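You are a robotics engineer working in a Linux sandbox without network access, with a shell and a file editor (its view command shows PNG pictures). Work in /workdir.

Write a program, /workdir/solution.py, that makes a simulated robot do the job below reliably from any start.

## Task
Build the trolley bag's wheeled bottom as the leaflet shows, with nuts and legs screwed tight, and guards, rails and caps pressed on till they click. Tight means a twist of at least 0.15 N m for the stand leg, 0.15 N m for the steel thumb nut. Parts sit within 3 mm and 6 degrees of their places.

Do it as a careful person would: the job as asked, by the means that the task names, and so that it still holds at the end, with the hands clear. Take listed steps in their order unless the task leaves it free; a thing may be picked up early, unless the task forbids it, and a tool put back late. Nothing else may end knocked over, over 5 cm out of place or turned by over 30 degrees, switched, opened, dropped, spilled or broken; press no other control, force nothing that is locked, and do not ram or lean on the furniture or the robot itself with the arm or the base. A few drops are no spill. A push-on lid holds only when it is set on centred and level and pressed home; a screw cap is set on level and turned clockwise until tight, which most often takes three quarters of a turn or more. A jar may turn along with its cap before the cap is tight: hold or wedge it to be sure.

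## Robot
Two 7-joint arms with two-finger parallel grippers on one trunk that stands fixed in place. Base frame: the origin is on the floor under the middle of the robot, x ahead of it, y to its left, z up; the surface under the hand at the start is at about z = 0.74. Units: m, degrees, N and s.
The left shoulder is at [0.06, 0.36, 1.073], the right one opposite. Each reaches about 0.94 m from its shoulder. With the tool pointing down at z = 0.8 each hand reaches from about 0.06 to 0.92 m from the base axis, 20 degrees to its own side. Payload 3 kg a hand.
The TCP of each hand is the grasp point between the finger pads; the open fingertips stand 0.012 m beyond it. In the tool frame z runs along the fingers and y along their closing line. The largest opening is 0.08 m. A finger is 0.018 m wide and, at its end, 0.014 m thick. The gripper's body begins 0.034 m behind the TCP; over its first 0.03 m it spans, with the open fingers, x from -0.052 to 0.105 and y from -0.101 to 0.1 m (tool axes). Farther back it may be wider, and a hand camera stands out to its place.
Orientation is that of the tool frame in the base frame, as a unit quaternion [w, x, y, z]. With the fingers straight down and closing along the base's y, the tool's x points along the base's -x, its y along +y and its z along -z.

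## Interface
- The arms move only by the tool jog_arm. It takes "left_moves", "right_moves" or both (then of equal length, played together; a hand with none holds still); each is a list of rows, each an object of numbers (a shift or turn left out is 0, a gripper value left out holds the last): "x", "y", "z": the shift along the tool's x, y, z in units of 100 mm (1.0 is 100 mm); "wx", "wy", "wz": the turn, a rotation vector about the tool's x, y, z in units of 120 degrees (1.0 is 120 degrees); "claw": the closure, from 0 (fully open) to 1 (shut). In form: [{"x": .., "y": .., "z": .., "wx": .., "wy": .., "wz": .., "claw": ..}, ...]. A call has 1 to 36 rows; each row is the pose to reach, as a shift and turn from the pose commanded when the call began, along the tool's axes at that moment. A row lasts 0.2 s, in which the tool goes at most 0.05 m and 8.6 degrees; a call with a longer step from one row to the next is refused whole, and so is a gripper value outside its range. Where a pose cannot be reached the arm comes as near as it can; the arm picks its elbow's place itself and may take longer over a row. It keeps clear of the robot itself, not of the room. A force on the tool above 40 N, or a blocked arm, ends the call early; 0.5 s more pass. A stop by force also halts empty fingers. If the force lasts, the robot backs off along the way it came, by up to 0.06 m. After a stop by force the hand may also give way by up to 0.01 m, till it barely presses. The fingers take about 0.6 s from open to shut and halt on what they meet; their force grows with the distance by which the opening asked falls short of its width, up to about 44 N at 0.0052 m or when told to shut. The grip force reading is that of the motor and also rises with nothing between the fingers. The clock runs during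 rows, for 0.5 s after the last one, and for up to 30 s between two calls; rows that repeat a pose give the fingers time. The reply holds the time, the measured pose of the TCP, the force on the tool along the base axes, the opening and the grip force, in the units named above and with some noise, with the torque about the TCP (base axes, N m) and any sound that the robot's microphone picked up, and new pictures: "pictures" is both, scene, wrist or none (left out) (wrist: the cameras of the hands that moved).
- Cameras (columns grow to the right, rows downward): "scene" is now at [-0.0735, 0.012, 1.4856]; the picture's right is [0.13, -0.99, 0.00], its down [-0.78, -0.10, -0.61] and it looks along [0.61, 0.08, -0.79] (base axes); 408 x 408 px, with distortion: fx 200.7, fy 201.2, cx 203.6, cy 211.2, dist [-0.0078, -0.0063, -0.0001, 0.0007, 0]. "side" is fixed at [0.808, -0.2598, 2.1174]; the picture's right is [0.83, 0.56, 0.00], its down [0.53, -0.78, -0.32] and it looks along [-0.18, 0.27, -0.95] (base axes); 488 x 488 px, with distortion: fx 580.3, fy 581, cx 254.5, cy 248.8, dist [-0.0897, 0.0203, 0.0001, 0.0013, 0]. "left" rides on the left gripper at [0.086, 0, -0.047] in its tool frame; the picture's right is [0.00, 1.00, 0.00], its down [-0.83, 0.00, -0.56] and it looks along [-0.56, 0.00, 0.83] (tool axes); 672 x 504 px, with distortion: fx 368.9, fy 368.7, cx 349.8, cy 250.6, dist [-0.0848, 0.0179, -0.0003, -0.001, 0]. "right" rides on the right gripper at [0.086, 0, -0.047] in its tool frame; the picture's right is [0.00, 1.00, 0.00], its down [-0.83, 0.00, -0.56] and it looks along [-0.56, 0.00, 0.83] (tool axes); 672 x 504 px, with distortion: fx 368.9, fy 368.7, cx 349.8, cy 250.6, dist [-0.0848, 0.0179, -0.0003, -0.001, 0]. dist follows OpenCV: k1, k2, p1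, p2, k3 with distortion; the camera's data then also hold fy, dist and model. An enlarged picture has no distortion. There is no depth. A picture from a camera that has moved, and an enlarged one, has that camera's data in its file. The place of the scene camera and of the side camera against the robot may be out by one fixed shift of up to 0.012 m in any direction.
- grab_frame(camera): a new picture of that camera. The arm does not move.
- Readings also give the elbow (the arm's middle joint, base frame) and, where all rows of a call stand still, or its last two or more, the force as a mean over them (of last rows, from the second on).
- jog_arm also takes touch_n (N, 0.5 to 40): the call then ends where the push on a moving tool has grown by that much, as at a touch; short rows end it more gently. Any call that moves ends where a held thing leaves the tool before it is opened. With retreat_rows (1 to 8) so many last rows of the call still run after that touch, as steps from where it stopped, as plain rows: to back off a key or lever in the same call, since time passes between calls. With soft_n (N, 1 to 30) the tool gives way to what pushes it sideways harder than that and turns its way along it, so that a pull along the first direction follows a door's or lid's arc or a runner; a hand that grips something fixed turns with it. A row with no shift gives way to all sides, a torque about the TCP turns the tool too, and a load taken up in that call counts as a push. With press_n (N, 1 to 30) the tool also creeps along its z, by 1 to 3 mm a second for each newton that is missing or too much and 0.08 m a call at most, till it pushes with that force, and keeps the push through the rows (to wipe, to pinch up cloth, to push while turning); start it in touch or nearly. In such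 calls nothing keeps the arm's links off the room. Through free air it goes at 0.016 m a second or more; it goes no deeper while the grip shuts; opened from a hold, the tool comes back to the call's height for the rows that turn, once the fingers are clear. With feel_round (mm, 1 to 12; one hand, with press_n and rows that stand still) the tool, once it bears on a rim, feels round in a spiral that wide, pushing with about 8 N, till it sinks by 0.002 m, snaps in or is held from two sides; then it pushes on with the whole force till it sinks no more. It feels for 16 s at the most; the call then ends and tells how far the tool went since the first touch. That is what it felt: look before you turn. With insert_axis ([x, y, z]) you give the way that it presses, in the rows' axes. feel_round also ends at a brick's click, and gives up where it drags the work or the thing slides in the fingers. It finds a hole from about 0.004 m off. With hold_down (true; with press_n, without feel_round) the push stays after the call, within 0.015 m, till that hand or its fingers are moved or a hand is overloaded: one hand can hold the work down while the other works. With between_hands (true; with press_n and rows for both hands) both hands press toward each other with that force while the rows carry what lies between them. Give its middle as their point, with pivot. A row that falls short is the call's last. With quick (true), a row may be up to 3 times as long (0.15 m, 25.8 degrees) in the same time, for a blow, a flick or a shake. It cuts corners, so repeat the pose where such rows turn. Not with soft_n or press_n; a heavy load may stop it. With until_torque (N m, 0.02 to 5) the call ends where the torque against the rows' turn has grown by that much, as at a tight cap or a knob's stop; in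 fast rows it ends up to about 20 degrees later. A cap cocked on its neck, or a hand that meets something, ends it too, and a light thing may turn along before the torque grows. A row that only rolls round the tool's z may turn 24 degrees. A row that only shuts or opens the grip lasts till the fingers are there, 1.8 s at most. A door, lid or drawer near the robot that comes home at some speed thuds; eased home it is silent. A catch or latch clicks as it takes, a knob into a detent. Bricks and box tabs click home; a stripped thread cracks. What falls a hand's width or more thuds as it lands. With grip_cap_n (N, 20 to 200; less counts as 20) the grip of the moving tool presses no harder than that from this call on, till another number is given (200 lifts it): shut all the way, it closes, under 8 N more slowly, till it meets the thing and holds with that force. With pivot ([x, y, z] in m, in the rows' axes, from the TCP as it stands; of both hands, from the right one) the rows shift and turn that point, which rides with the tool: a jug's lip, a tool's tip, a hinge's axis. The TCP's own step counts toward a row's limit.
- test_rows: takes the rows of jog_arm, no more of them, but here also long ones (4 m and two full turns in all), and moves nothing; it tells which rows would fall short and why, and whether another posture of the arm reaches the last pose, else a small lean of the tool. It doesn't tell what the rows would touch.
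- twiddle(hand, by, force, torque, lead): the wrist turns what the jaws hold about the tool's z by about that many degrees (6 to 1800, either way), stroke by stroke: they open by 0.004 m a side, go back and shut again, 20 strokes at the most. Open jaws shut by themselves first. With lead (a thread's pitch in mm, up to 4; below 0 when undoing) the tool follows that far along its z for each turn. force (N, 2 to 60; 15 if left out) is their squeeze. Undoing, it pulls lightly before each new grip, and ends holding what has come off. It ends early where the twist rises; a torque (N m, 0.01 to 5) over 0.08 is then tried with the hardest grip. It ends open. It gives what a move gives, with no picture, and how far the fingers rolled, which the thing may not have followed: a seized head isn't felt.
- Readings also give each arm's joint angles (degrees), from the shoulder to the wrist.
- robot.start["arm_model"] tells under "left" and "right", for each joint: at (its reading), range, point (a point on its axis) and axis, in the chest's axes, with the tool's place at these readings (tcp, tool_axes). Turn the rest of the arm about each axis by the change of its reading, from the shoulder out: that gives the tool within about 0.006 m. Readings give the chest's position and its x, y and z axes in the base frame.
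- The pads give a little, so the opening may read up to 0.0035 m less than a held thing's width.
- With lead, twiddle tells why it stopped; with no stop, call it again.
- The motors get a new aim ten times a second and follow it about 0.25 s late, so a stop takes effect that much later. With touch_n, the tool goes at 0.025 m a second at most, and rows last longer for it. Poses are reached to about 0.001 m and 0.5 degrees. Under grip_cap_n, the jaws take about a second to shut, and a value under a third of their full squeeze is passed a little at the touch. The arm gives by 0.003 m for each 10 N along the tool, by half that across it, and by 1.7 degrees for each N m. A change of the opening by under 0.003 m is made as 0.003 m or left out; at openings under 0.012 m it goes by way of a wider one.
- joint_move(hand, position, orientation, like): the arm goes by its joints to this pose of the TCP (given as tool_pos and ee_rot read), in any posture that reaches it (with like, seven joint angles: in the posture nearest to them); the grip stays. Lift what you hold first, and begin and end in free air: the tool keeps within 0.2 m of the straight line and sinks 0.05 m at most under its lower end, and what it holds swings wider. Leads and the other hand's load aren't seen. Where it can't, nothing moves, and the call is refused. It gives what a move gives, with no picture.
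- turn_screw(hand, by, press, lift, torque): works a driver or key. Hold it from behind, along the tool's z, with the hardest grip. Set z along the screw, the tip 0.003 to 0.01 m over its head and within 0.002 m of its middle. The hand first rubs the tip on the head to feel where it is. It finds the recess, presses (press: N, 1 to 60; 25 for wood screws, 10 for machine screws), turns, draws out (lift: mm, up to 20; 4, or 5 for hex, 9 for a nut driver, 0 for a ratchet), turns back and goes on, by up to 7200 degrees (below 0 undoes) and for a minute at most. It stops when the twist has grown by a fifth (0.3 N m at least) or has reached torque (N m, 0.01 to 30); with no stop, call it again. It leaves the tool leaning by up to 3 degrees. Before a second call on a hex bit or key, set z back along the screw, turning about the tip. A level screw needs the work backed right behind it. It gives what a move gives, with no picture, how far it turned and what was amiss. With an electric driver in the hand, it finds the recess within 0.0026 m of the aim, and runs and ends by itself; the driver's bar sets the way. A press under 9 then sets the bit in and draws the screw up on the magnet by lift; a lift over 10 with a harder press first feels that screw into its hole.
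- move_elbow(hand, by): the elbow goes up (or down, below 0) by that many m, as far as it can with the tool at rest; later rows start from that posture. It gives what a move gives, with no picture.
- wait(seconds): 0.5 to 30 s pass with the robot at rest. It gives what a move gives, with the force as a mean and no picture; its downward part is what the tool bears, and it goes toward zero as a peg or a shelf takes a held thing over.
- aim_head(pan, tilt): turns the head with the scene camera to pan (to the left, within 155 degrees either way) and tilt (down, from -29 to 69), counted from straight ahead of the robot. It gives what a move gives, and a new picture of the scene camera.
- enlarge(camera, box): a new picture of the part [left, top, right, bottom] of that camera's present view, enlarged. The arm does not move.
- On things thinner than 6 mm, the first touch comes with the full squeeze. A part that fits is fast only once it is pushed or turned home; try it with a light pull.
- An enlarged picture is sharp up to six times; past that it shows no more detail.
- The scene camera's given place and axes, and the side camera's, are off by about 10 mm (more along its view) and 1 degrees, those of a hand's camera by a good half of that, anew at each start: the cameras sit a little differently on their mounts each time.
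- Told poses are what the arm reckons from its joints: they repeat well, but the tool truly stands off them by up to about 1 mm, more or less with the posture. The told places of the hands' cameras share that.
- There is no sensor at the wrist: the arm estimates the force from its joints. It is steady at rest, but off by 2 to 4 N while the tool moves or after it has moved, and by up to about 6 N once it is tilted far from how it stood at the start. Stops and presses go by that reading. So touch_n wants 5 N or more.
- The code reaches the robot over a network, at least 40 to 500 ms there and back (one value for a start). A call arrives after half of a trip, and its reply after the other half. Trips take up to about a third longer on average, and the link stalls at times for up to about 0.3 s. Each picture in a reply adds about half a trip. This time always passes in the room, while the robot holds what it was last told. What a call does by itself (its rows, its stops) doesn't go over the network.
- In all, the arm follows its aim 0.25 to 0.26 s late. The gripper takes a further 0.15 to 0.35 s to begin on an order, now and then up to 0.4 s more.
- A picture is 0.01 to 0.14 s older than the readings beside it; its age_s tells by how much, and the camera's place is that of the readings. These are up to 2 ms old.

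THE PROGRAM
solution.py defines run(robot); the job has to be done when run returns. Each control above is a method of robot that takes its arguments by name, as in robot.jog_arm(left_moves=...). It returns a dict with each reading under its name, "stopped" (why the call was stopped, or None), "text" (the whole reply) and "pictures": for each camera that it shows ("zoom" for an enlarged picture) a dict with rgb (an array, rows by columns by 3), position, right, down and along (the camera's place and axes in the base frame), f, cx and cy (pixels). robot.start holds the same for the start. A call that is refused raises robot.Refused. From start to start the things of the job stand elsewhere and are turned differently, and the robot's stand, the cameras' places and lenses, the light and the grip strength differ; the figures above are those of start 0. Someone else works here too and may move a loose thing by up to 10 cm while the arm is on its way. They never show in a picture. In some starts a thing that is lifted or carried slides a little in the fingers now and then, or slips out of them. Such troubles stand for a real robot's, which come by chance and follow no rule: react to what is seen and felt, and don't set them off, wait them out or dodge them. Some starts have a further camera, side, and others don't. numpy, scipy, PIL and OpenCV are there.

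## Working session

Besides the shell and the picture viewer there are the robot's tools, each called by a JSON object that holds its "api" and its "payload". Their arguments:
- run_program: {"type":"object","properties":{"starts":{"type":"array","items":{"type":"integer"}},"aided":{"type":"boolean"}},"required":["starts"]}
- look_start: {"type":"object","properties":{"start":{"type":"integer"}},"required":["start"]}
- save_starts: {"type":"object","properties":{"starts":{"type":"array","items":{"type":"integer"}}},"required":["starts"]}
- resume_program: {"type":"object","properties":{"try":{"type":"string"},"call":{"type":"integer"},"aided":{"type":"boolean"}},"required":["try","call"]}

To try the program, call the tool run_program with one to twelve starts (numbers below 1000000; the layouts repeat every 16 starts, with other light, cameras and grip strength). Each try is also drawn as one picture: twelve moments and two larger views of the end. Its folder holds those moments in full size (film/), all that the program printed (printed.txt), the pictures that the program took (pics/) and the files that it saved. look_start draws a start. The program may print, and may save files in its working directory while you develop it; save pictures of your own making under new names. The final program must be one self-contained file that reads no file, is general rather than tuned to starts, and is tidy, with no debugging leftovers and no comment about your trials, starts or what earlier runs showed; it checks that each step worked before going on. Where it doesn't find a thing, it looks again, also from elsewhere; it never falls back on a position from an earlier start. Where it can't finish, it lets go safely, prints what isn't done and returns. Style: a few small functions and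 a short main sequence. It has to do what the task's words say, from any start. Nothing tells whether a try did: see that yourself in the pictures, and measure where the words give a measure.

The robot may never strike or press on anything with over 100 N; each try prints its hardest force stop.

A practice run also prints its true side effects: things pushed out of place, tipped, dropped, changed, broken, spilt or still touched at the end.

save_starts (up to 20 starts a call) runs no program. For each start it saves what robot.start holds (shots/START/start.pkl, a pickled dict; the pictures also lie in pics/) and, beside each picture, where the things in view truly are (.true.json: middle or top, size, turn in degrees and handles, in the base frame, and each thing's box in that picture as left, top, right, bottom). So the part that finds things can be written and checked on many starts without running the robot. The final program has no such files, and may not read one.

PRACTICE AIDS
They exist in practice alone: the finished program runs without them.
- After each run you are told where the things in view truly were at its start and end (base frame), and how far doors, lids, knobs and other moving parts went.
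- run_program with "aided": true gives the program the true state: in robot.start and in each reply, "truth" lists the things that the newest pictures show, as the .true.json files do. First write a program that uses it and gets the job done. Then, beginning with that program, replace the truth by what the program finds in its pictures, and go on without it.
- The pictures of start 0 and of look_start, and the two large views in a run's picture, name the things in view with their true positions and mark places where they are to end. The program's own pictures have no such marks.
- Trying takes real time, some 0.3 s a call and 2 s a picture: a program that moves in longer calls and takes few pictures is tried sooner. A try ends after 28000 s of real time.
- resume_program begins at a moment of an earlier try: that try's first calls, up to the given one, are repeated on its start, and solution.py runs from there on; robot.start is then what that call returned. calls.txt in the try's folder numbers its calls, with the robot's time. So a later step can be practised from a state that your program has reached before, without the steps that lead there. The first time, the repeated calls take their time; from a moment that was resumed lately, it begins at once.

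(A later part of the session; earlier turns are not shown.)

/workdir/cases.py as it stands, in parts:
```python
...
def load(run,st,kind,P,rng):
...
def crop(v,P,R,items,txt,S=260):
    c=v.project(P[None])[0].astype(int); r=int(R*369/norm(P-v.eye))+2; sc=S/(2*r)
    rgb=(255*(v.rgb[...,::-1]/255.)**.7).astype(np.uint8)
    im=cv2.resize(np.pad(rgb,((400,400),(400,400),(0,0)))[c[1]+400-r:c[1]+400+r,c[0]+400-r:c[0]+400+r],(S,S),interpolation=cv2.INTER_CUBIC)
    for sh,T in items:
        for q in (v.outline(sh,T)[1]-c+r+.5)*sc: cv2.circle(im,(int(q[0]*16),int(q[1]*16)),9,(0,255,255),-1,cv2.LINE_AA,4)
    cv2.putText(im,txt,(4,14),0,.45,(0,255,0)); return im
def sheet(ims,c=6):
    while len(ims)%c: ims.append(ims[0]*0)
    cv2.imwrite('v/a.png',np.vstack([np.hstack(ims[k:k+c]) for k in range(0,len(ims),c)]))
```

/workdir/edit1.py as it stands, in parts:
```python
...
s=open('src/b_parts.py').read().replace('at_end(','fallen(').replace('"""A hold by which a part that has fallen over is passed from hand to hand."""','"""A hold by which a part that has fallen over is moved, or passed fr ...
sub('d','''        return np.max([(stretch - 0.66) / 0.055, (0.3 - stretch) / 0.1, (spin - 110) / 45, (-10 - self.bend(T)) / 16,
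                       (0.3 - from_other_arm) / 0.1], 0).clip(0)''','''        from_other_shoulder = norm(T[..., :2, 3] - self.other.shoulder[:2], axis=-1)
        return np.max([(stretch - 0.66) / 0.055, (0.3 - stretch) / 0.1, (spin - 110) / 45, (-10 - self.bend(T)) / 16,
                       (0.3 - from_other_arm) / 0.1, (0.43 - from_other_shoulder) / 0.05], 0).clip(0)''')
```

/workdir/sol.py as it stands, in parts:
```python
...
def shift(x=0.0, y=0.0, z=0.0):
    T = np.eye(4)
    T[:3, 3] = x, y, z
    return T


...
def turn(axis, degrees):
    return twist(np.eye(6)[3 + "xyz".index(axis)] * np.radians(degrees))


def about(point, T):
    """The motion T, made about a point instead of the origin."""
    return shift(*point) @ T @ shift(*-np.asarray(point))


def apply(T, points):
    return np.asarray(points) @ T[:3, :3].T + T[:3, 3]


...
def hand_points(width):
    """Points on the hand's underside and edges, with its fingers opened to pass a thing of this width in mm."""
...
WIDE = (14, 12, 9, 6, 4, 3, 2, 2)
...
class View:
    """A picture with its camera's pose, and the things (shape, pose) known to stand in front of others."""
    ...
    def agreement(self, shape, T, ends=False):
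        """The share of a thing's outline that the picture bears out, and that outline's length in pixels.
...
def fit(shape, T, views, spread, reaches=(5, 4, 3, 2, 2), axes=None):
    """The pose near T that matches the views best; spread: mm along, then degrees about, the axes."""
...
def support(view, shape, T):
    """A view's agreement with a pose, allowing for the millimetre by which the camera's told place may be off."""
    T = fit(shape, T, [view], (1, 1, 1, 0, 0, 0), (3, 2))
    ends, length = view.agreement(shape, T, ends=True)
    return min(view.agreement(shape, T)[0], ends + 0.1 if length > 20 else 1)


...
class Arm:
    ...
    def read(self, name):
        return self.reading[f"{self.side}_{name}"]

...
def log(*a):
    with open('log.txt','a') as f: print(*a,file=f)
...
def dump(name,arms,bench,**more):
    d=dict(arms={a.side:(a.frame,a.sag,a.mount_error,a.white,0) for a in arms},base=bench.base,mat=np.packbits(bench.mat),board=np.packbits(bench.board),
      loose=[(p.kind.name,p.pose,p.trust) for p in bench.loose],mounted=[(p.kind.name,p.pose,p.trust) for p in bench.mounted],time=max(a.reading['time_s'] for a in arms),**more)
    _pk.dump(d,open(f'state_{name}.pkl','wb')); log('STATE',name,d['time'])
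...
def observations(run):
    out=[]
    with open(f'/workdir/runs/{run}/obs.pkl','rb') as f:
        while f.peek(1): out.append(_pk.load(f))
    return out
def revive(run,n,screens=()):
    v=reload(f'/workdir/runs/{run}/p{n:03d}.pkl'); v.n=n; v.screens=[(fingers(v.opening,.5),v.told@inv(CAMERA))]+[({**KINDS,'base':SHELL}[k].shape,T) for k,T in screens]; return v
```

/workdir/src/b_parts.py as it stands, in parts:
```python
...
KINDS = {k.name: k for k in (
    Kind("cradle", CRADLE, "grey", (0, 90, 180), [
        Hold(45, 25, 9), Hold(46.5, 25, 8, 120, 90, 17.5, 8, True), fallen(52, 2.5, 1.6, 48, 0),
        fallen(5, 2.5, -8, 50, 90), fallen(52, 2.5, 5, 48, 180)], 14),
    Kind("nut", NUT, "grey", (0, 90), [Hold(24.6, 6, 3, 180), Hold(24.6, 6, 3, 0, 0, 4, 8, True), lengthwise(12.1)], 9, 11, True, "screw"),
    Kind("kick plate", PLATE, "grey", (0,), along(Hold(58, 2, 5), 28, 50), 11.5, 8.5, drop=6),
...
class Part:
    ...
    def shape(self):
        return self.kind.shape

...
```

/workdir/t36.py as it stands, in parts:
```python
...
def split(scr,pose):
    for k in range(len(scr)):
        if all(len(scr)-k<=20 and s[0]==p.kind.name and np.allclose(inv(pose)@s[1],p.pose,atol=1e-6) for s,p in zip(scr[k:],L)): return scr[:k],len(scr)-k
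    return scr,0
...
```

View /workdir/v/a.png

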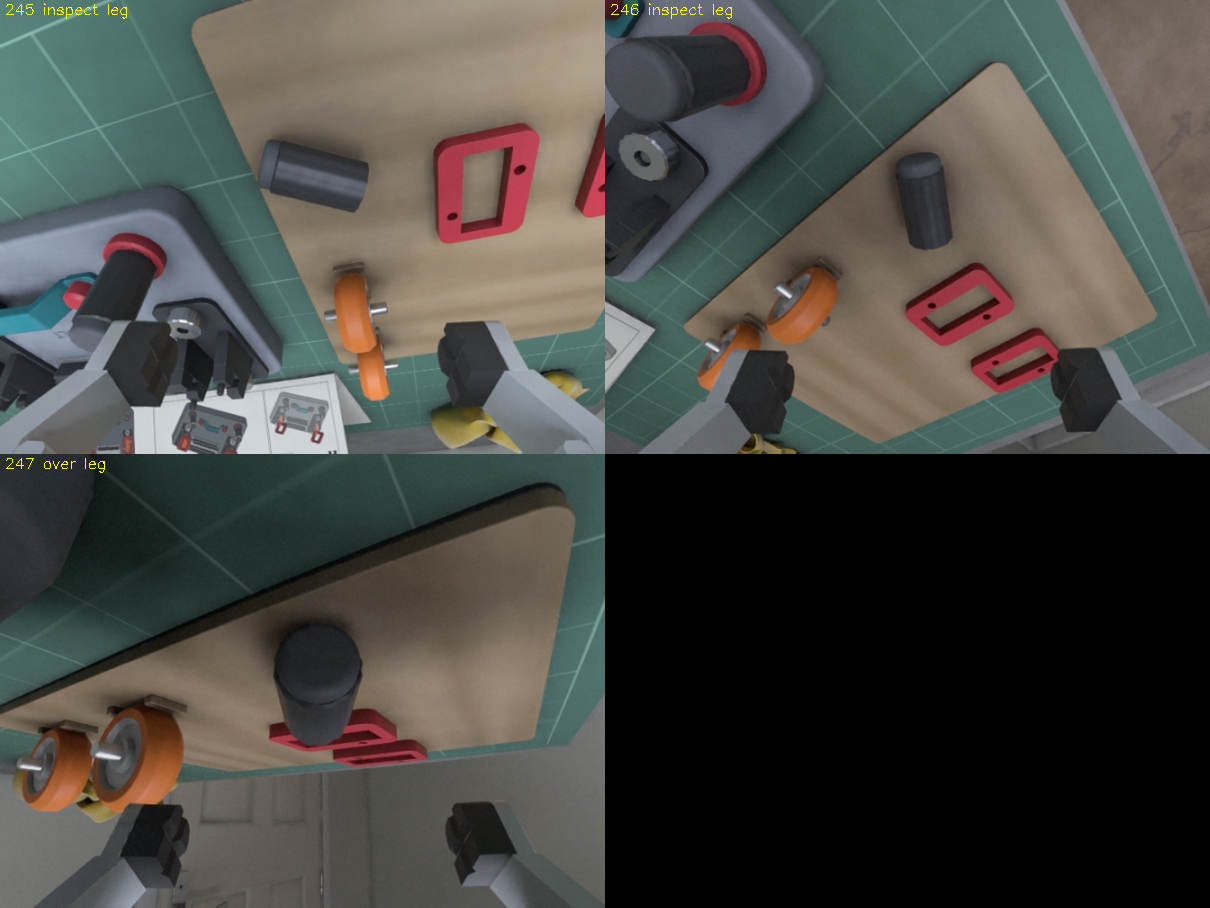

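```bash
cd /workdir; grep -n "def cage" -A12 src/a_geometry.py; python3 -c "
from sol import *
print(len(hand_points(26.6)))"; export R=034; N=900 python3 t49.py 51:0:1 54:6 54:7:8 44:7:8 46:7:8 48:7:8 57:7:8
```

```text
100:def cage(x0, x1, y0, y1, z0, z1, step):
101-    """Points on the face z1 of a box and on the edges that lead away from it."""
102-    axes = [np.linspace(a, b, int(np.ceil((b - a) / step)) + 1) for a, b in ((x0, x1), (y0, y1), (z0, z1))]
103-    x, y, z = np.array(list(product(*axes))).T
104-    return np.c_[x, y, z][(z == z1) | (np.isin(x, (x0, x1)) & np.isin(y, (y0, y1)))]
105-
106-
107-def pin(x, y, r, z0, z1):
108-    return lathe((r, z0), (r, z1 - 2), (r - 1, z1), x=x, y=y, n=16)
109-
110-
111-def paired(*solids):
112-    """The solids together with their copies half a turn about z."""
709
51:0:1 p17m(807,338,770 t8 0.45) p18m(807,338,770 t8 0.4) T:it was seen g3 g4 p31H(675,20,819 t147 0.19) p33H(390,-89,763 t107 0.2) p35H(372,104,765 t162 0.17) p37H(368,-42,784 t111 0.26) p39H(799,333,782 t127 0.2) p41m(807,337,770 t8 0.45) p42m(807,338,770 t8 0.37) T:it was seen g4 g5 p57H(776,-81,762 t131 0.24) p59H(666,217,770 t173 0.19) p61H(735,-109,788 t143 0.19) p63H(378,40,802 t143 0.17) p65H(361,-17,811 t157 0.22) p67H(417,217,811 t133 0.11) p69m(807,338,770 t8 0.44) p70m(807,338,770 t8 0.37) T:it was seen g4 p85H(691,57,875 t150 0.16) p87H(411,129,786 t161 0.17) p89H(376,-36,784 t112 0.14) p91H(404,276,776 t147 0.19) p93H(407,-239,768 t120 0.16) p95H(807,337,769 t8 0.45) p97H(690,449,771 t7 0.44) p99m(690,449,771 t7 0.47) p100m(690,449,771 t7 0.43) take T:on its way g3 g5 p115H(686,446,771 t8 0.43) p117H(807,338,770 t8 0.41) p119H(491,513,772 t145 0.17) p121H(665,194,806 t159 0.23) p1
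54:6 p191m(845,-133,757 t0 0.91) p192m(844,-133,757 t0 0.87) take l-4 T:on its way g0 p205H(914,-110,746 t170 0.54) p207H(794,-31,759 t24 0.76) p209m(794,-31,760 t24 0.86) c(sinf f1.5 n0) T:to its place g0 g16 p224m(794,-31,759 t24 0.88) c(sinf f1.5 n0) T:to its place g17 g12 p239m(794,-31,759 t24 0.87) c(sinf f2.3 n0) T:to its place g0 g14 p254m(794,-31,758 t24 0.86) c(sinf f1.7 n0) T:to its place g0 g16 p269m(794,-31,759 t24 0.87) c(sinf f2.4 n0) T:to its place
54:7:8 p271m(773,-133,756 t0 0.9) p272m(774,-133,754 t0 0.75) take l0 p275m(656,66,776 t85 0.46) p276m(655,66,776 t85 0.55) take l0 T:in the fingers g-1 g5 p290m(726,-133,755 t0 0.88) p291m(726,-133,754 t0 0.66) take l0 p294m(575,117,776 t0 0.8) p295m(576,117,775 t0 0.59) take l2 g1 p299m(659,64,775 t85 0.53) p300m(659,64,775 t85 0.41) T:it was seen g-2 g2 p313H(688,56,774 t86 0.17) p315H(733,124,827 t100 0.35) p317H(657,64,777 t2 0.73) p319m(657,64,776 t85 0.53) p320m(657,64,776 t85 0.56) take l0 T:in the fingers g1 p336m(657,63,774 t86 0.55) p338m(657,64,774 t0 0.85) p340m(657,64,774 t0 0.62) take l4 f3 g1
44:7:8 p144m(628,-235,755 t0 0.83) p145m(628,-234,755 t89 0.43) p146m(628,-234,755 t91 0.4) T:it was seen g-4 g2 p159m(676,-235,756 t0 0.83) p160m(677,-235,755 t0 0.72) take l1 g1 p164m(628,-235,756 t0 0.86) p165m(628,-235,756 t91 0.38) T:it was seen g0 g-2 p178m(628,-235,756 t0 0.83) p179m(629,-235,755 t0 0.67) take l2 g1
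46:7:8 p166m(575,-334,754 t0 0.85) p167m(574,-334,755 t0 0.14) T:it was seen g2 g-4 p180m(557,-399,755 t0 0.84) p181m(558,-399,754 t0 0.8) T:to the part g4 g-2 p196m(526,-334,756 t0 0.79) p197m(527,-334,754 t0 0.79) T:to the part g0 g-6 p212m(558,-399,754 t0 0.86) p213m(558,-399,754 t0 0.84) take l0 p216m(387,-129,745 t86 0.47) p218m(387,-130,746 t98 0.52) p220m(387,-128,750 t105 0.45) take l0 T:in the fingers g2 g-4 p236m(386,-129,745 t94 0.48) p237m(386,-128,745 t94 0.33) T:it was seen g4 g-2 p252m(526,-334,756 t0 0.82) p253m(527,-334,754 t0 0.8) take l2 g1 p257m(386,-129,746 t94 0.53) p258m(386,-128,746 t94 0.34) T:it was seen g2 g0 p271m(386,-128,745 t94 0.44) p272m(387,-128,745 t0 0.65) p273m(387,-128,745 t0 0.55) take l2 g1
48:7:8 p225m(578,-135,756 t0 0.79) p227m(578,-135,756 t0 0.78) take l8 f2 g1 p231m(619,-165,756 t0 0.71) p232m(619,-164,756 t89 0.47) p233m(620,-165,755 t0 0.63) p234m(619,-164,756 t92 0.43) T:be made out g-2 g0 p247m(619,-165,756 t0 0.77) p248m(619,-164,756 t92 0.44) p249m(619,-164,756 t88 0.34) T:it was seen g-1 p264m(619,-165,756 t0 0.73) p265m(619,-164,756 t89 0.45) p266m(620,-165,755 t0 0.63) p267m(619,-164,756 t88 0.42) T:be made out g0 g-1 p282m(619,-165,756 t0 0.71) p283m(620,-165,756 t0 0.63) take l2 g1
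57:7:8 p166m(524,-186,754 t0 0.83) p167m(524,-186,754 t0 0.74) take l6 f1 g1 p171m(475,-186,756 t0 0.77) p173m(476,-185,756 t0 0.78) take l3 f3 l4 f3 l5 f4 l1 T:to its place g-2 g0 p189m(475,-186,756 t0 0.74) p190m(475,-186,755 t0 0.75) take l2 g1
```

```bash
cd /workdir; cat > t65.py <<'E'
# t65.py run pic... : measure observations ending at these pictures, with overlay
from cases import *
import sys
run=sys.argv[1]; O=observations(run); ims=[]
for n in map(int,sys.argv[2:]):
    what,name,pose,vs=[o for o in O if o[0] in('measure','hover','check') and o[3][-1][0]==n][-1]; kind=KINDS[name]; vs=[revive(run,k,s) for k,s in vs]; P=apply(pose,kind.shape.middle)
    R_=np.ptp(kind.shape.corners,axis=0).max()*.6
    for v in vs:
        ims+= [crop(v,P,R_,[],f'{v.n} grain {v.grain:.2f}',400),crop(v,P,R_,[(kind.shape,pose)],f'{v.agreement(kind.shape,pose)[0]:.2f} s{support(v,kind.shape,pose):.2f}',400)]
sheet(ims,4)
E
python3 t65.py 034_start51 18 100
```

```text
(no output)
```

View /workdir/v/a.png

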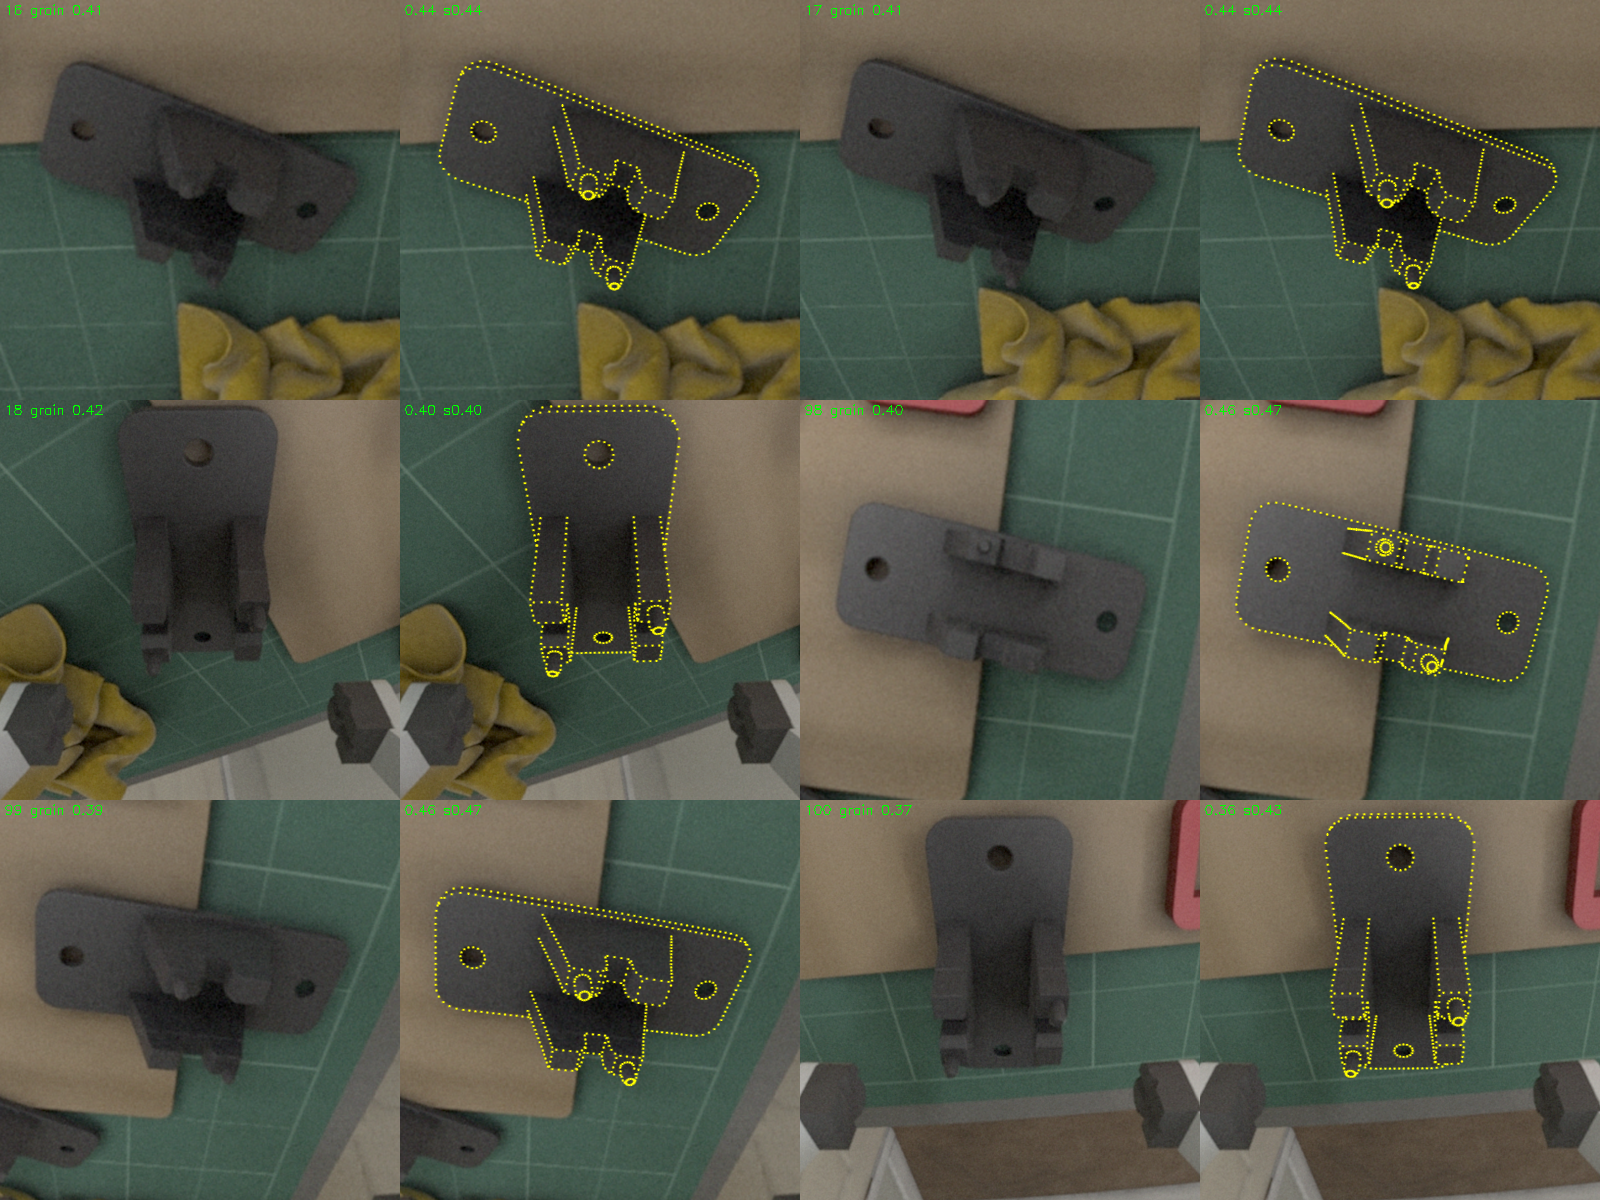

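```bash
cd /workdir; cat > t66.py <<'E'
from cases import *
import glob,re
for f in sorted(glob.glob('runs/034_*/log.txt')+glob.glob('runs/024_*/log.txt')):
    L=open(f).read().split('\n'); run=f[5:-8]
    out=[]
    for side,kinds in (('left',('cradle','leg')),('right',('rail','nut'))):
        cal=[l for l in L if l.startswith('cal '+side)][-1]; a=eval(cal[cal.rindex('['):])
        v=revive(run,3 if side=='right' else 10); g=v.grain
        T={k:[float(l.split(']')[1].split()[1]) for l in L if l.startswith('measure '+k)] for k in kinds}
        out.append(f"{side[0]} cal {np.mean(a):.2f} grain {g:.2f} mean {v.rgb.mean():.0f} "+' '.join(f'{k} {np.median(t):.2f}/{min(t):.2f}' for k,t in T.items()))
    print(run,*out,sep=' | ')
E
python3 t66.py
```

```text
024_start32 | l cal 0.86 grain 0.29 mean 94 cradle 0.70/0.60 leg 46.70/0.20 | r cal 0.87 grain 0.27 mean 112 rail 1.15/1.00 nut 6.00/0.50
024_start33 | l cal 0.87 grain 0.34 mean 113 cradle 0.35/0.30 leg 0.60/0.50 | r cal 0.86 grain 0.34 mean 128 rail 0.40/0.30 nut 7.05/0.60
024_start34 | l cal 0.86 grain 0.35 mean 115 cradle 0.60/0.50 leg 93.25/0.60 | r cal 0.88 grain 0.36 mean 92 rail 0.50/0.20 nut 6.50/4.40
024_start35 | l cal 0.83 grain 0.41 mean 89 cradle 7.65/6.80 leg 75.00/0.80 | r cal 0.78 grain 0.40 mean 103 rail 0.55/0.40 nut 5.90/5.50
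024_start36 | l cal 0.88 grain 0.26 mean 82 cradle 0.40/0.40 leg 90.95/0.70 | r cal 0.90 grain 0.26 mean 112 rail 2.45/0.10 nut 9.60/1.20
024_start37 | l cal 0.86 grain 0.27 mean 99 cradle 0.40/0.40 leg 46.25/0.40 | r cal 0.87 grain 0.37 mean 111 rail 0.65/0.60 nut 6.30/5.10
024_start38 | l cal 0.90 grain 0.27 mean 121 cradle 0.55/0.40 leg 92.05/0.40 | r cal 0.85 grain 0.34 mean 102 rail 1.10/0.50 nut 7.10/5.90
024_start39 | l cal 0.89 grain 0.28 mean 100 cradle 0.45/0.40 leg 91.85/0.40 | r cal 0.81 grain 0.35 mean 86 rail 0.80/0.60 nut 6.75/2.00
024_start40 | l cal 0.85 grain 0.30 mean 98 cradle 3.90/0.50 leg 91.80/0.60 | r cal 0.89 grain 0.30 mean 102 rail 0.85/0.50 nut 6.60/0.30
024_start41 | l cal 0.88 grain 0.30 mean 107 cradle 0.40/0.40 leg 92.05/0.80 | r cal 0.84 grain 0.33 mean 90 rail 0.75/0.30 nut 7.15/0.80
024_start42 | l cal 0.89 grain 0.37 mean 118 cradle 1.80/0.20 leg 91.80/0.40 | r cal 0.89 grain 0.28 mean 105 rail 0.50/0.10 nut 13.00/0.40
024_start43 | l cal 0.90 grain 0.27 mean 98 cradle 0.60/0.50 leg 0.35/0.10 | r cal 0.88 grain 0.26 mean 92 rail 0.95/0.10 nut 7.40/7.00
034_start44 | l cal 0.86 grain 0.26 mean 118 cradle 0.71/0.67 leg 0.76/0.58 | r cal 0.83 grain 0.30 mean 91 rail 0.72/0.38 nut 0.67/0.58
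034_start45 | l cal 0.88 grain 0.27 mean 90 cradle 0.66/0.64 leg 0.63/0.57 | r cal 0.83 grain 0.32 mean 104 rail 0.74/0.72 nut 0.66/0.55
034_start46 | l cal 0.84 grain 0.38 mean 97 cradle 0.57/0.51 leg 0.61/0.55 | r cal 0.83 grain 0.27 mean 92 rail 0.60/0.14 nut 0.58/0.50
034_start47 | l cal 0.86 grain 0.34 mean 104 cradle 0.66/0.64 leg 0.67/0.65 | r cal 0.81 grain 0.38 mean 108 rail 0.73/0.61 nut 0.59/0.51
034_start48 | l cal 0.88 grain 0.27 mean 98 cradle 0.73/0.15 leg 0.69/0.65 | r cal 0.82 grain 0.37 mean 99 rail 0.63/0.34 nut 0.53/0.48
034_start49 | l cal 0.86 grain 0.35 mean 97 cradle 0.64/0.63 leg 0.64/0.50 | r cal 0.83 grain 0.40 mean 98 rail 0.71/0.61 nut 0.56/0.48
034_start50 | l cal 0.90 grain 0.26 mean 89 cradle 0.69/0.68 leg 0.70/0.56 | r cal 0.89 grain 0.23 mean 111 rail 0.81/0.78 nut 0.68/0.61
034_start51 | l cal 0.79 grain 0.38 mean 94 cradle 0.44/0.37 leg 0.56/0.47 | r cal 0.87 grain 0.29 mean 90 rail 0.78/0.62 nut 0.60/0.40
034_start52 | l cal 0.87 grain 0.26 mean 99 cradle 0.74/0.71 leg 0.67/0.62 | r cal 0.88 grain 0.32 mean 105 rail 0.80/0.61 nut 0.59/0.45
034_start53 | l cal 0.83 grain 0.24 mean 91 cradle 0.66/0.61 leg 0.67/0.55 | r cal 0.84 grain 0.31 mean 94 rail 0.74/0.67 nut 0.59/0.54
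034_start54 | l cal 0.89 grain 0.24 mean 113 cradle 0.72/0.67 leg 0.67/0.53 | r cal 0.88 grain 0.35 mean 108 rail 0.59/0.41 nut 0.60/0.06
034_start57 | l cal 0.88 grain 0.26 mean 82 cradle 0.70/0.13 leg 0.68/0.52 | r cal 0.83 grain 0.36 mean 84 rail 0.76/0.74 nut 0.64/0.56
```

```bash
cd /workdir; python3 t65.py 034_start48 232 233; cp v/a.png v/b.png; python3 t65.py 034_start46 167 237
```

```text
(no output)
```

View /workdir/v/b.png

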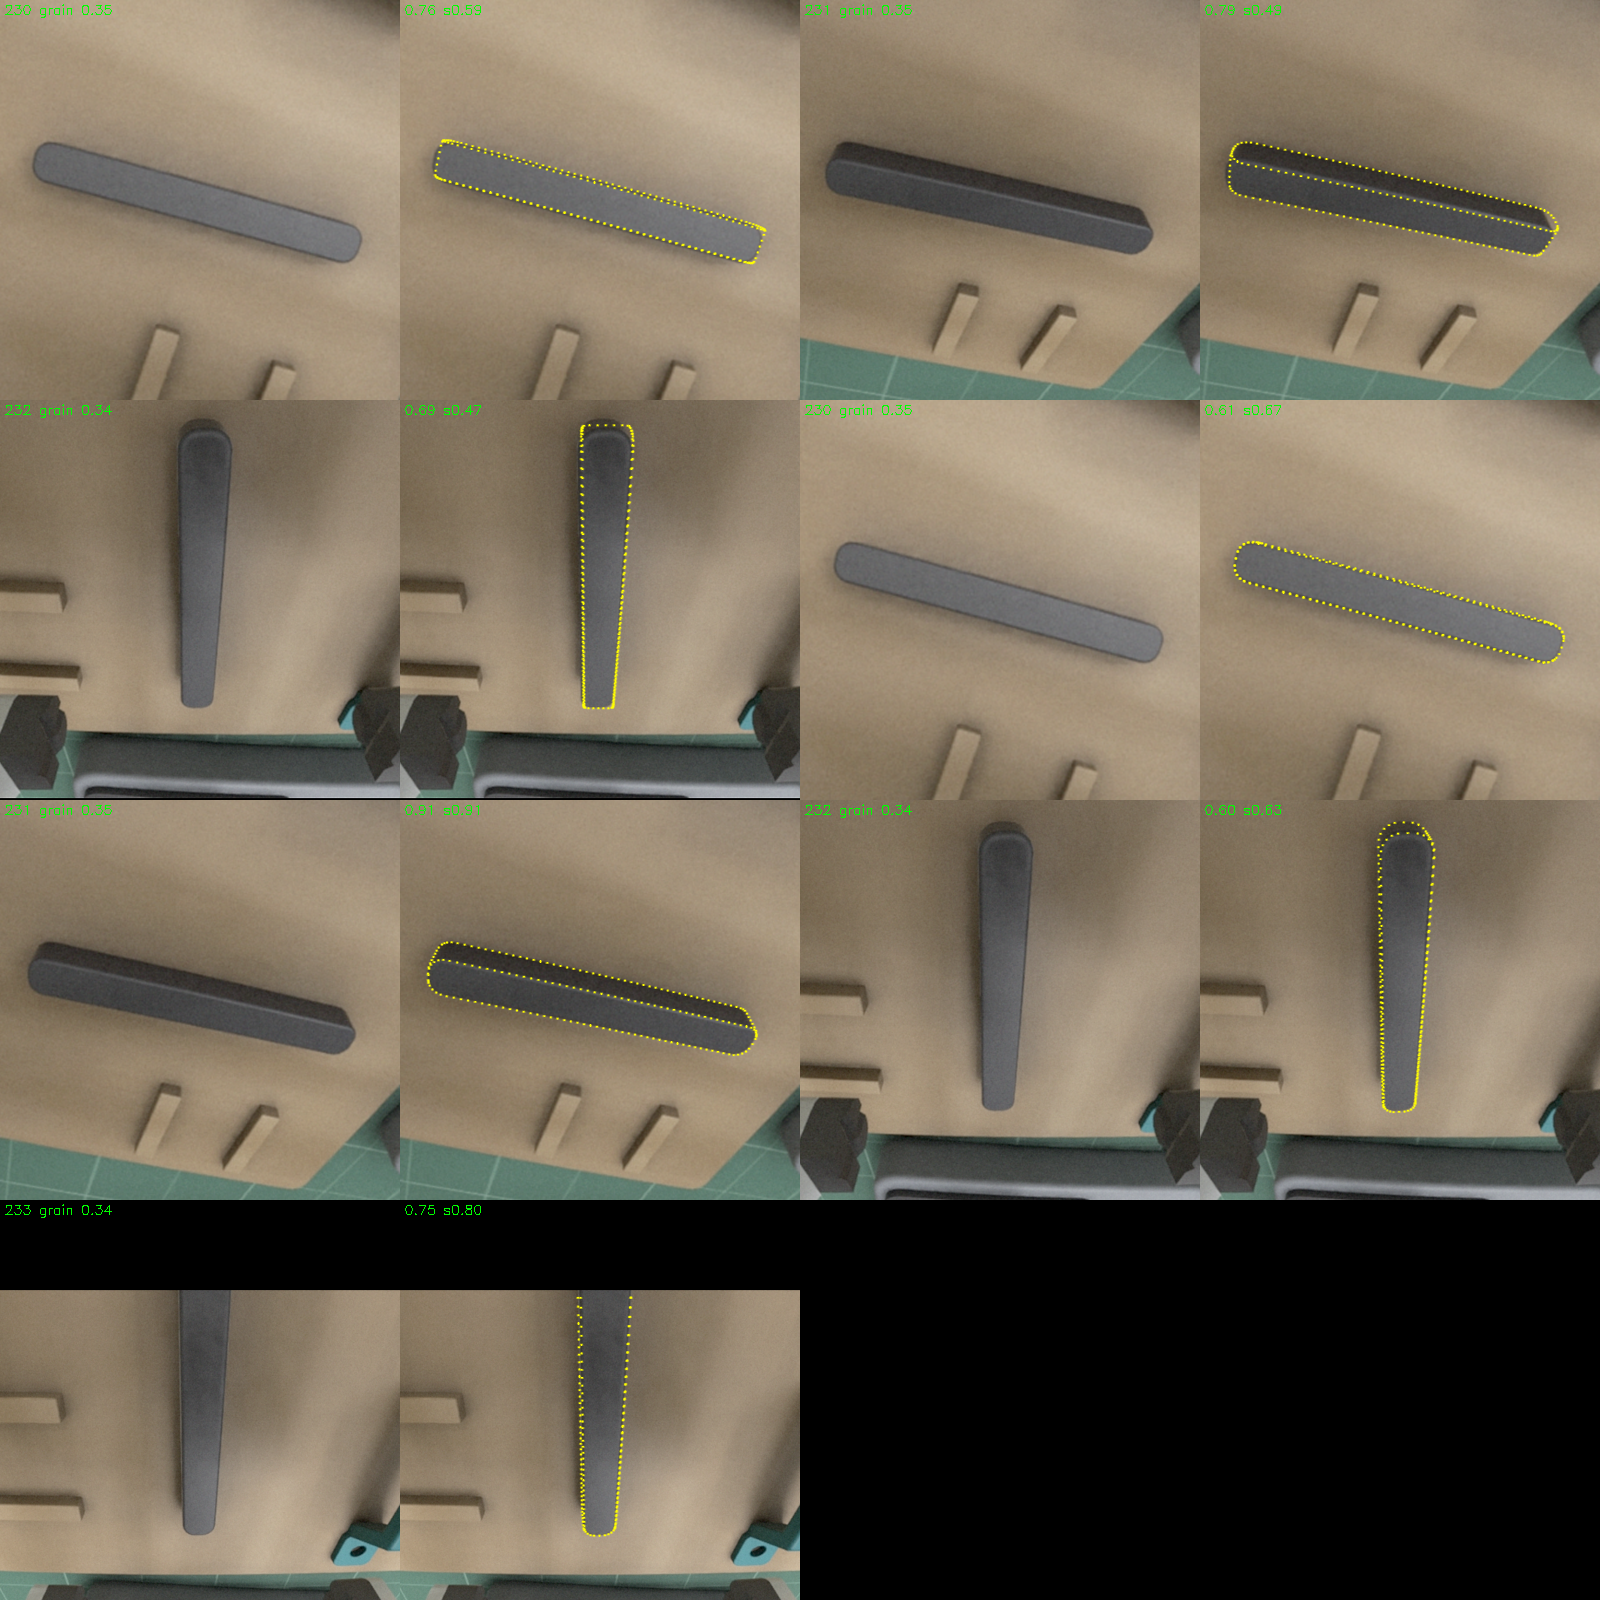

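View /workdir/v/a.png

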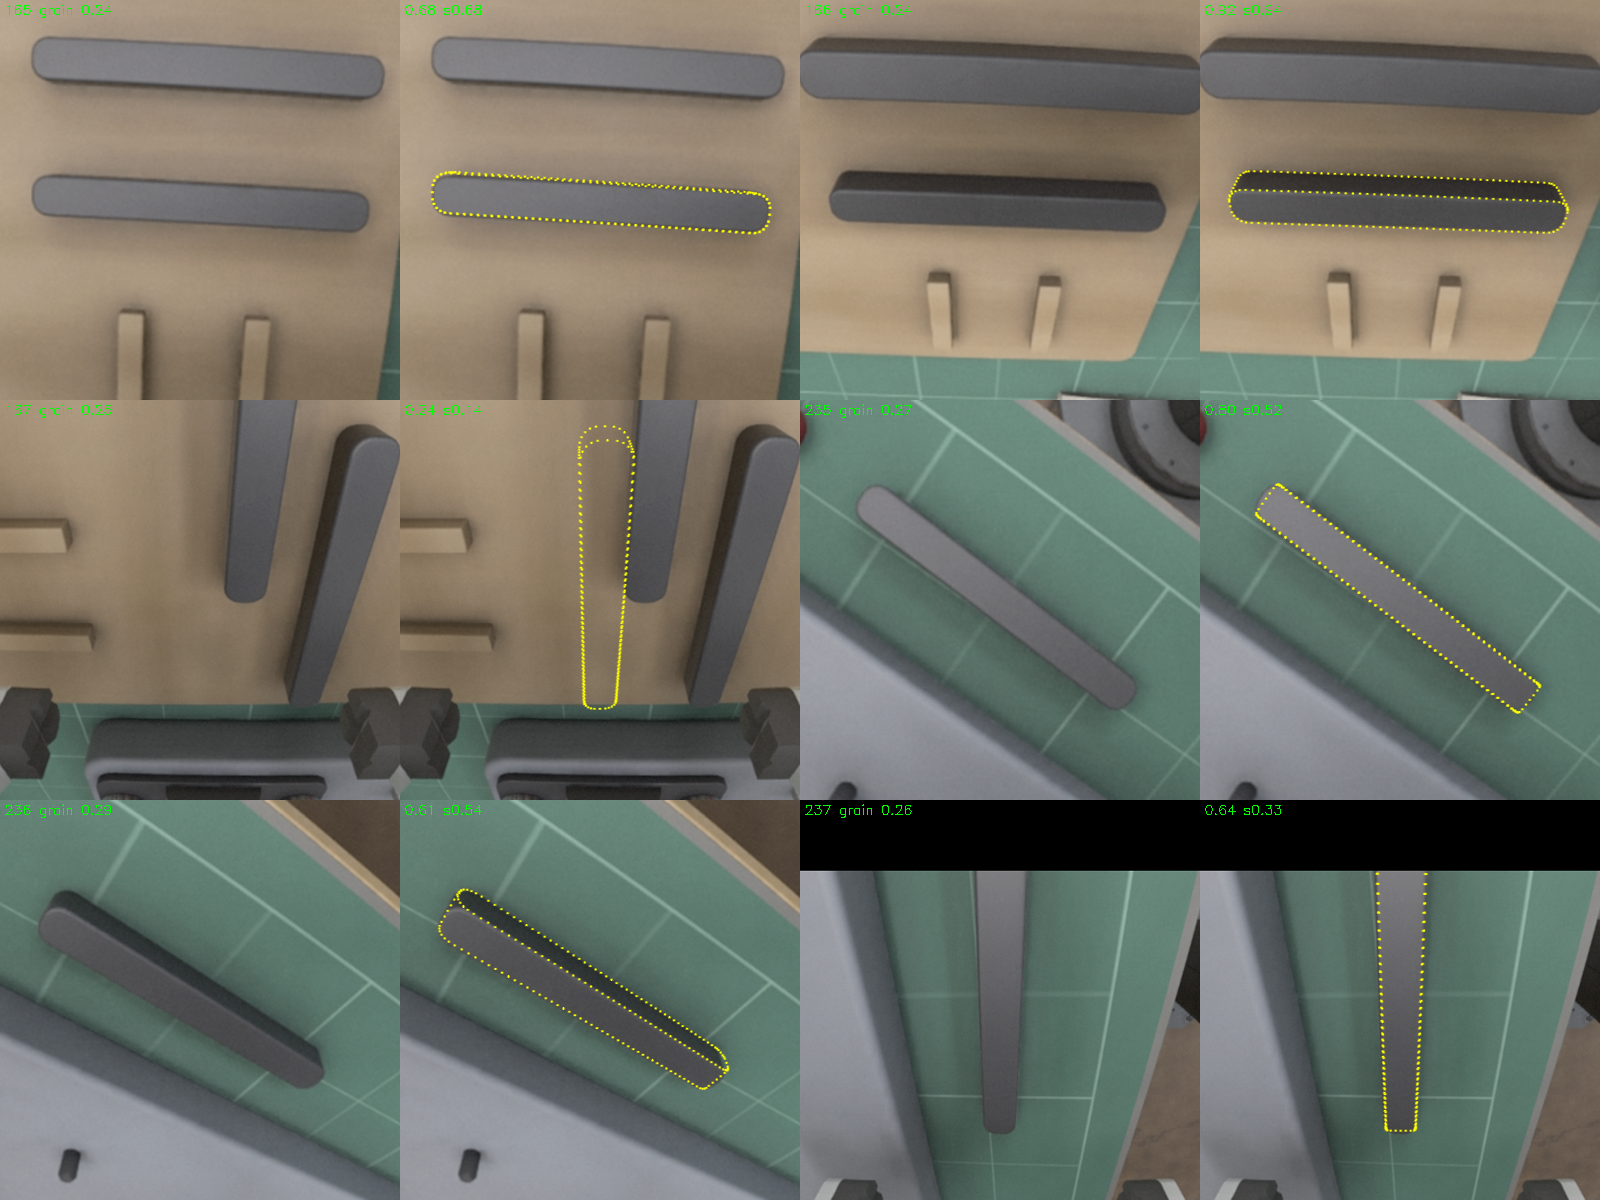

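```bash
cd /workdir; cat > t67.py <<'E'
from cases import *
import sys,glob,collections,time
def make(taps,gf,floor=0.1):
    def edges(self, uv, normal, reach):
        if not len(uv): return np.zeros(0), np.zeros(0)
        k = np.arange(-reach - 1, reach + 1.01, 0.5)
        at = (uv[:, None] + k[:, None] * normal[:, None])
        line = np.mean([cv2.remap(self.image, np.float32(at + t*normal[:,None,::-1]*(1,-1)), None, cv2.INTER_CUBIC, borderMode=cv2.BORDER_REPLICATE) for t in taps],0)
        g = norm(line[:, 2:] - line[:, :-2], axis=2)
        peak = (g[:, 1:-1] >= g[:, 2:]) & (g[:, 1:-1] > g[:, :-2])
        j = np.argmax(peak * np.sqrt(g[:, 1:-1]) * np.exp(-(k[2:-2] / reach) ** 2), 1) + 1
        a, b, c = (g[np.arange(len(uv)), j + d] for d in (-1, 0, 1))
        offset = k[j + 1] + (0.25 * (a - c) / np.minimum(a - 2 * b + c, -1e-6)).clip(-0.5, 0.5)
        gr=(self.grain-0.1)*gf+floor
        return offset, peak.any(1) * b * b / (b * b + gr ** 2)
    return edges
V={'old':make((0,),1),'3':make((-2,0,2),.65),'3b':make((-2,0,2),.45,.16),'5':make((-3.6,-1.8,0,1.8,3.6),.45,.12),'1b':make((0,),.45,.16)}
rng=np.random.default_rng(0); S=collections.defaultdict(list)
for f in sorted(glob.glob('runs/034_*/log.txt'))[int(sys.argv[1])::2]:
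    run=f[5:-8]; seen=collections.Counter()
    for what,name,pose,vs in observations(run):
        if what!='measure' or len(vs)!=3 or seen[name]>=2: continue
        seen[name]+=1; sh=KINDS[name].shape; vs=[revive(run,k,s) for k,s in vs]
        View.edges=V['old']
        if min(support(v,sh,pose) for v in vs)<0.36: continue
        r=np.ptp(sh.corners,axis=0).max()
        offs=[shift(*(r*.5+0.012)*np.array([np.cos(a),np.sin(a),0]))@pose@about(sh.middle,turn('z',rng.uniform(0,360))) for a in rng.uniform(0,7,2)]
        for key,fn in V.items():
            View.edges=fn
            T=fit(sh,pose,vs,(3,3,3,5,5,5),WIDE[4:]); tr=min(support(v,sh,T) for v in vs)
            fs=[]
            for O in offs:
                F=fit(sh,O,vs,(3,3,3,5,5,5),WIDE[2:]); fs.append(min(support(v,sh,F) for v in vs))
            S[key].append((run,name,tr,fs,norm(apply(T-pose,sh.middle))*1e3))
pickle.dump(dict(S),open(f'b67_{sys.argv[1]}.pkl','wb'))
E
(python3 t67.py 0 & python3 t67.py 1; wait); cat > t68.py <<'E'
import pickle,numpy as np
A=[pickle.load(open(f'b67_{k}.pkl','rb')) for k in(0,1)]
for key in A[0]:
    S=A[0][key]+A[1][key]; t=np.array([s[2] for s in S]); f=np.array([x for s in S for x in s[3]])
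    print(key,len(t),'true',np.percentile(t,[0,1,5,25,50,90]).round(2),'false',np.percentile(f,[50,90,97,99,100]).round(2),'move',np.percentile([s[4] for s in S],[50,95]).round(2),{n:round(min(s[2] for s in S if s[1]==n),2) for n in('cradle','nut','leg','rail','cap')})
E
python3 t68.py
```

```text
old 205 true [0.33 0.4  0.51 0.65 0.72 0.82] false [0.1  0.16 0.18 0.2  0.26] move [0.02 0.14] {'cradle': np.float64(0.37), 'nut': np.float64(0.48), 'leg': np.float64(0.5), 'rail': np.float64(0.33), 'cap': np.float64(0.67)}
3 205 true [0.4  0.45 0.55 0.67 0.74 0.84] false [0.1  0.16 0.19 0.21 0.24] move [0.03 0.17] {'cradle': np.float64(0.42), 'nut': np.float64(0.51), 'leg': np.float64(0.55), 'rail': np.float64(0.4), 'cap': np.float64(0.71)}
3b 205 true [0.38 0.45 0.54 0.66 0.74 0.83] false [0.1  0.15 0.18 0.21 0.24] move [0.03 0.17] {'cradle': np.float64(0.43), 'nut': np.float64(0.51), 'leg': np.float64(0.55), 'rail': np.float64(0.38), 'cap': np.float64(0.71)}
5 205 true [0.44 0.45 0.56 0.68 0.74 0.83] false [0.11 0.16 0.2  0.22 0.24] move [0.06 0.25] {'cradle': np.float64(0.45), 'nut': np.float64(0.54), 'leg': np.float64(0.57), 'rail': np.float64(0.44), 'cap': np.float64(0.74)}
1b 205 true [0.35 0.47 0.55 0.67 0.74 0.83] false [0.12 0.18 0.21 0.24 0.3 ] move [0.02 0.14] {'cradle': np.float64(0.44), 'nut': np.float64(0.51), 'leg': np.float64(0.55), 'rail': np.float64(0.35), 'cap': np.float64(0.7)}
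```

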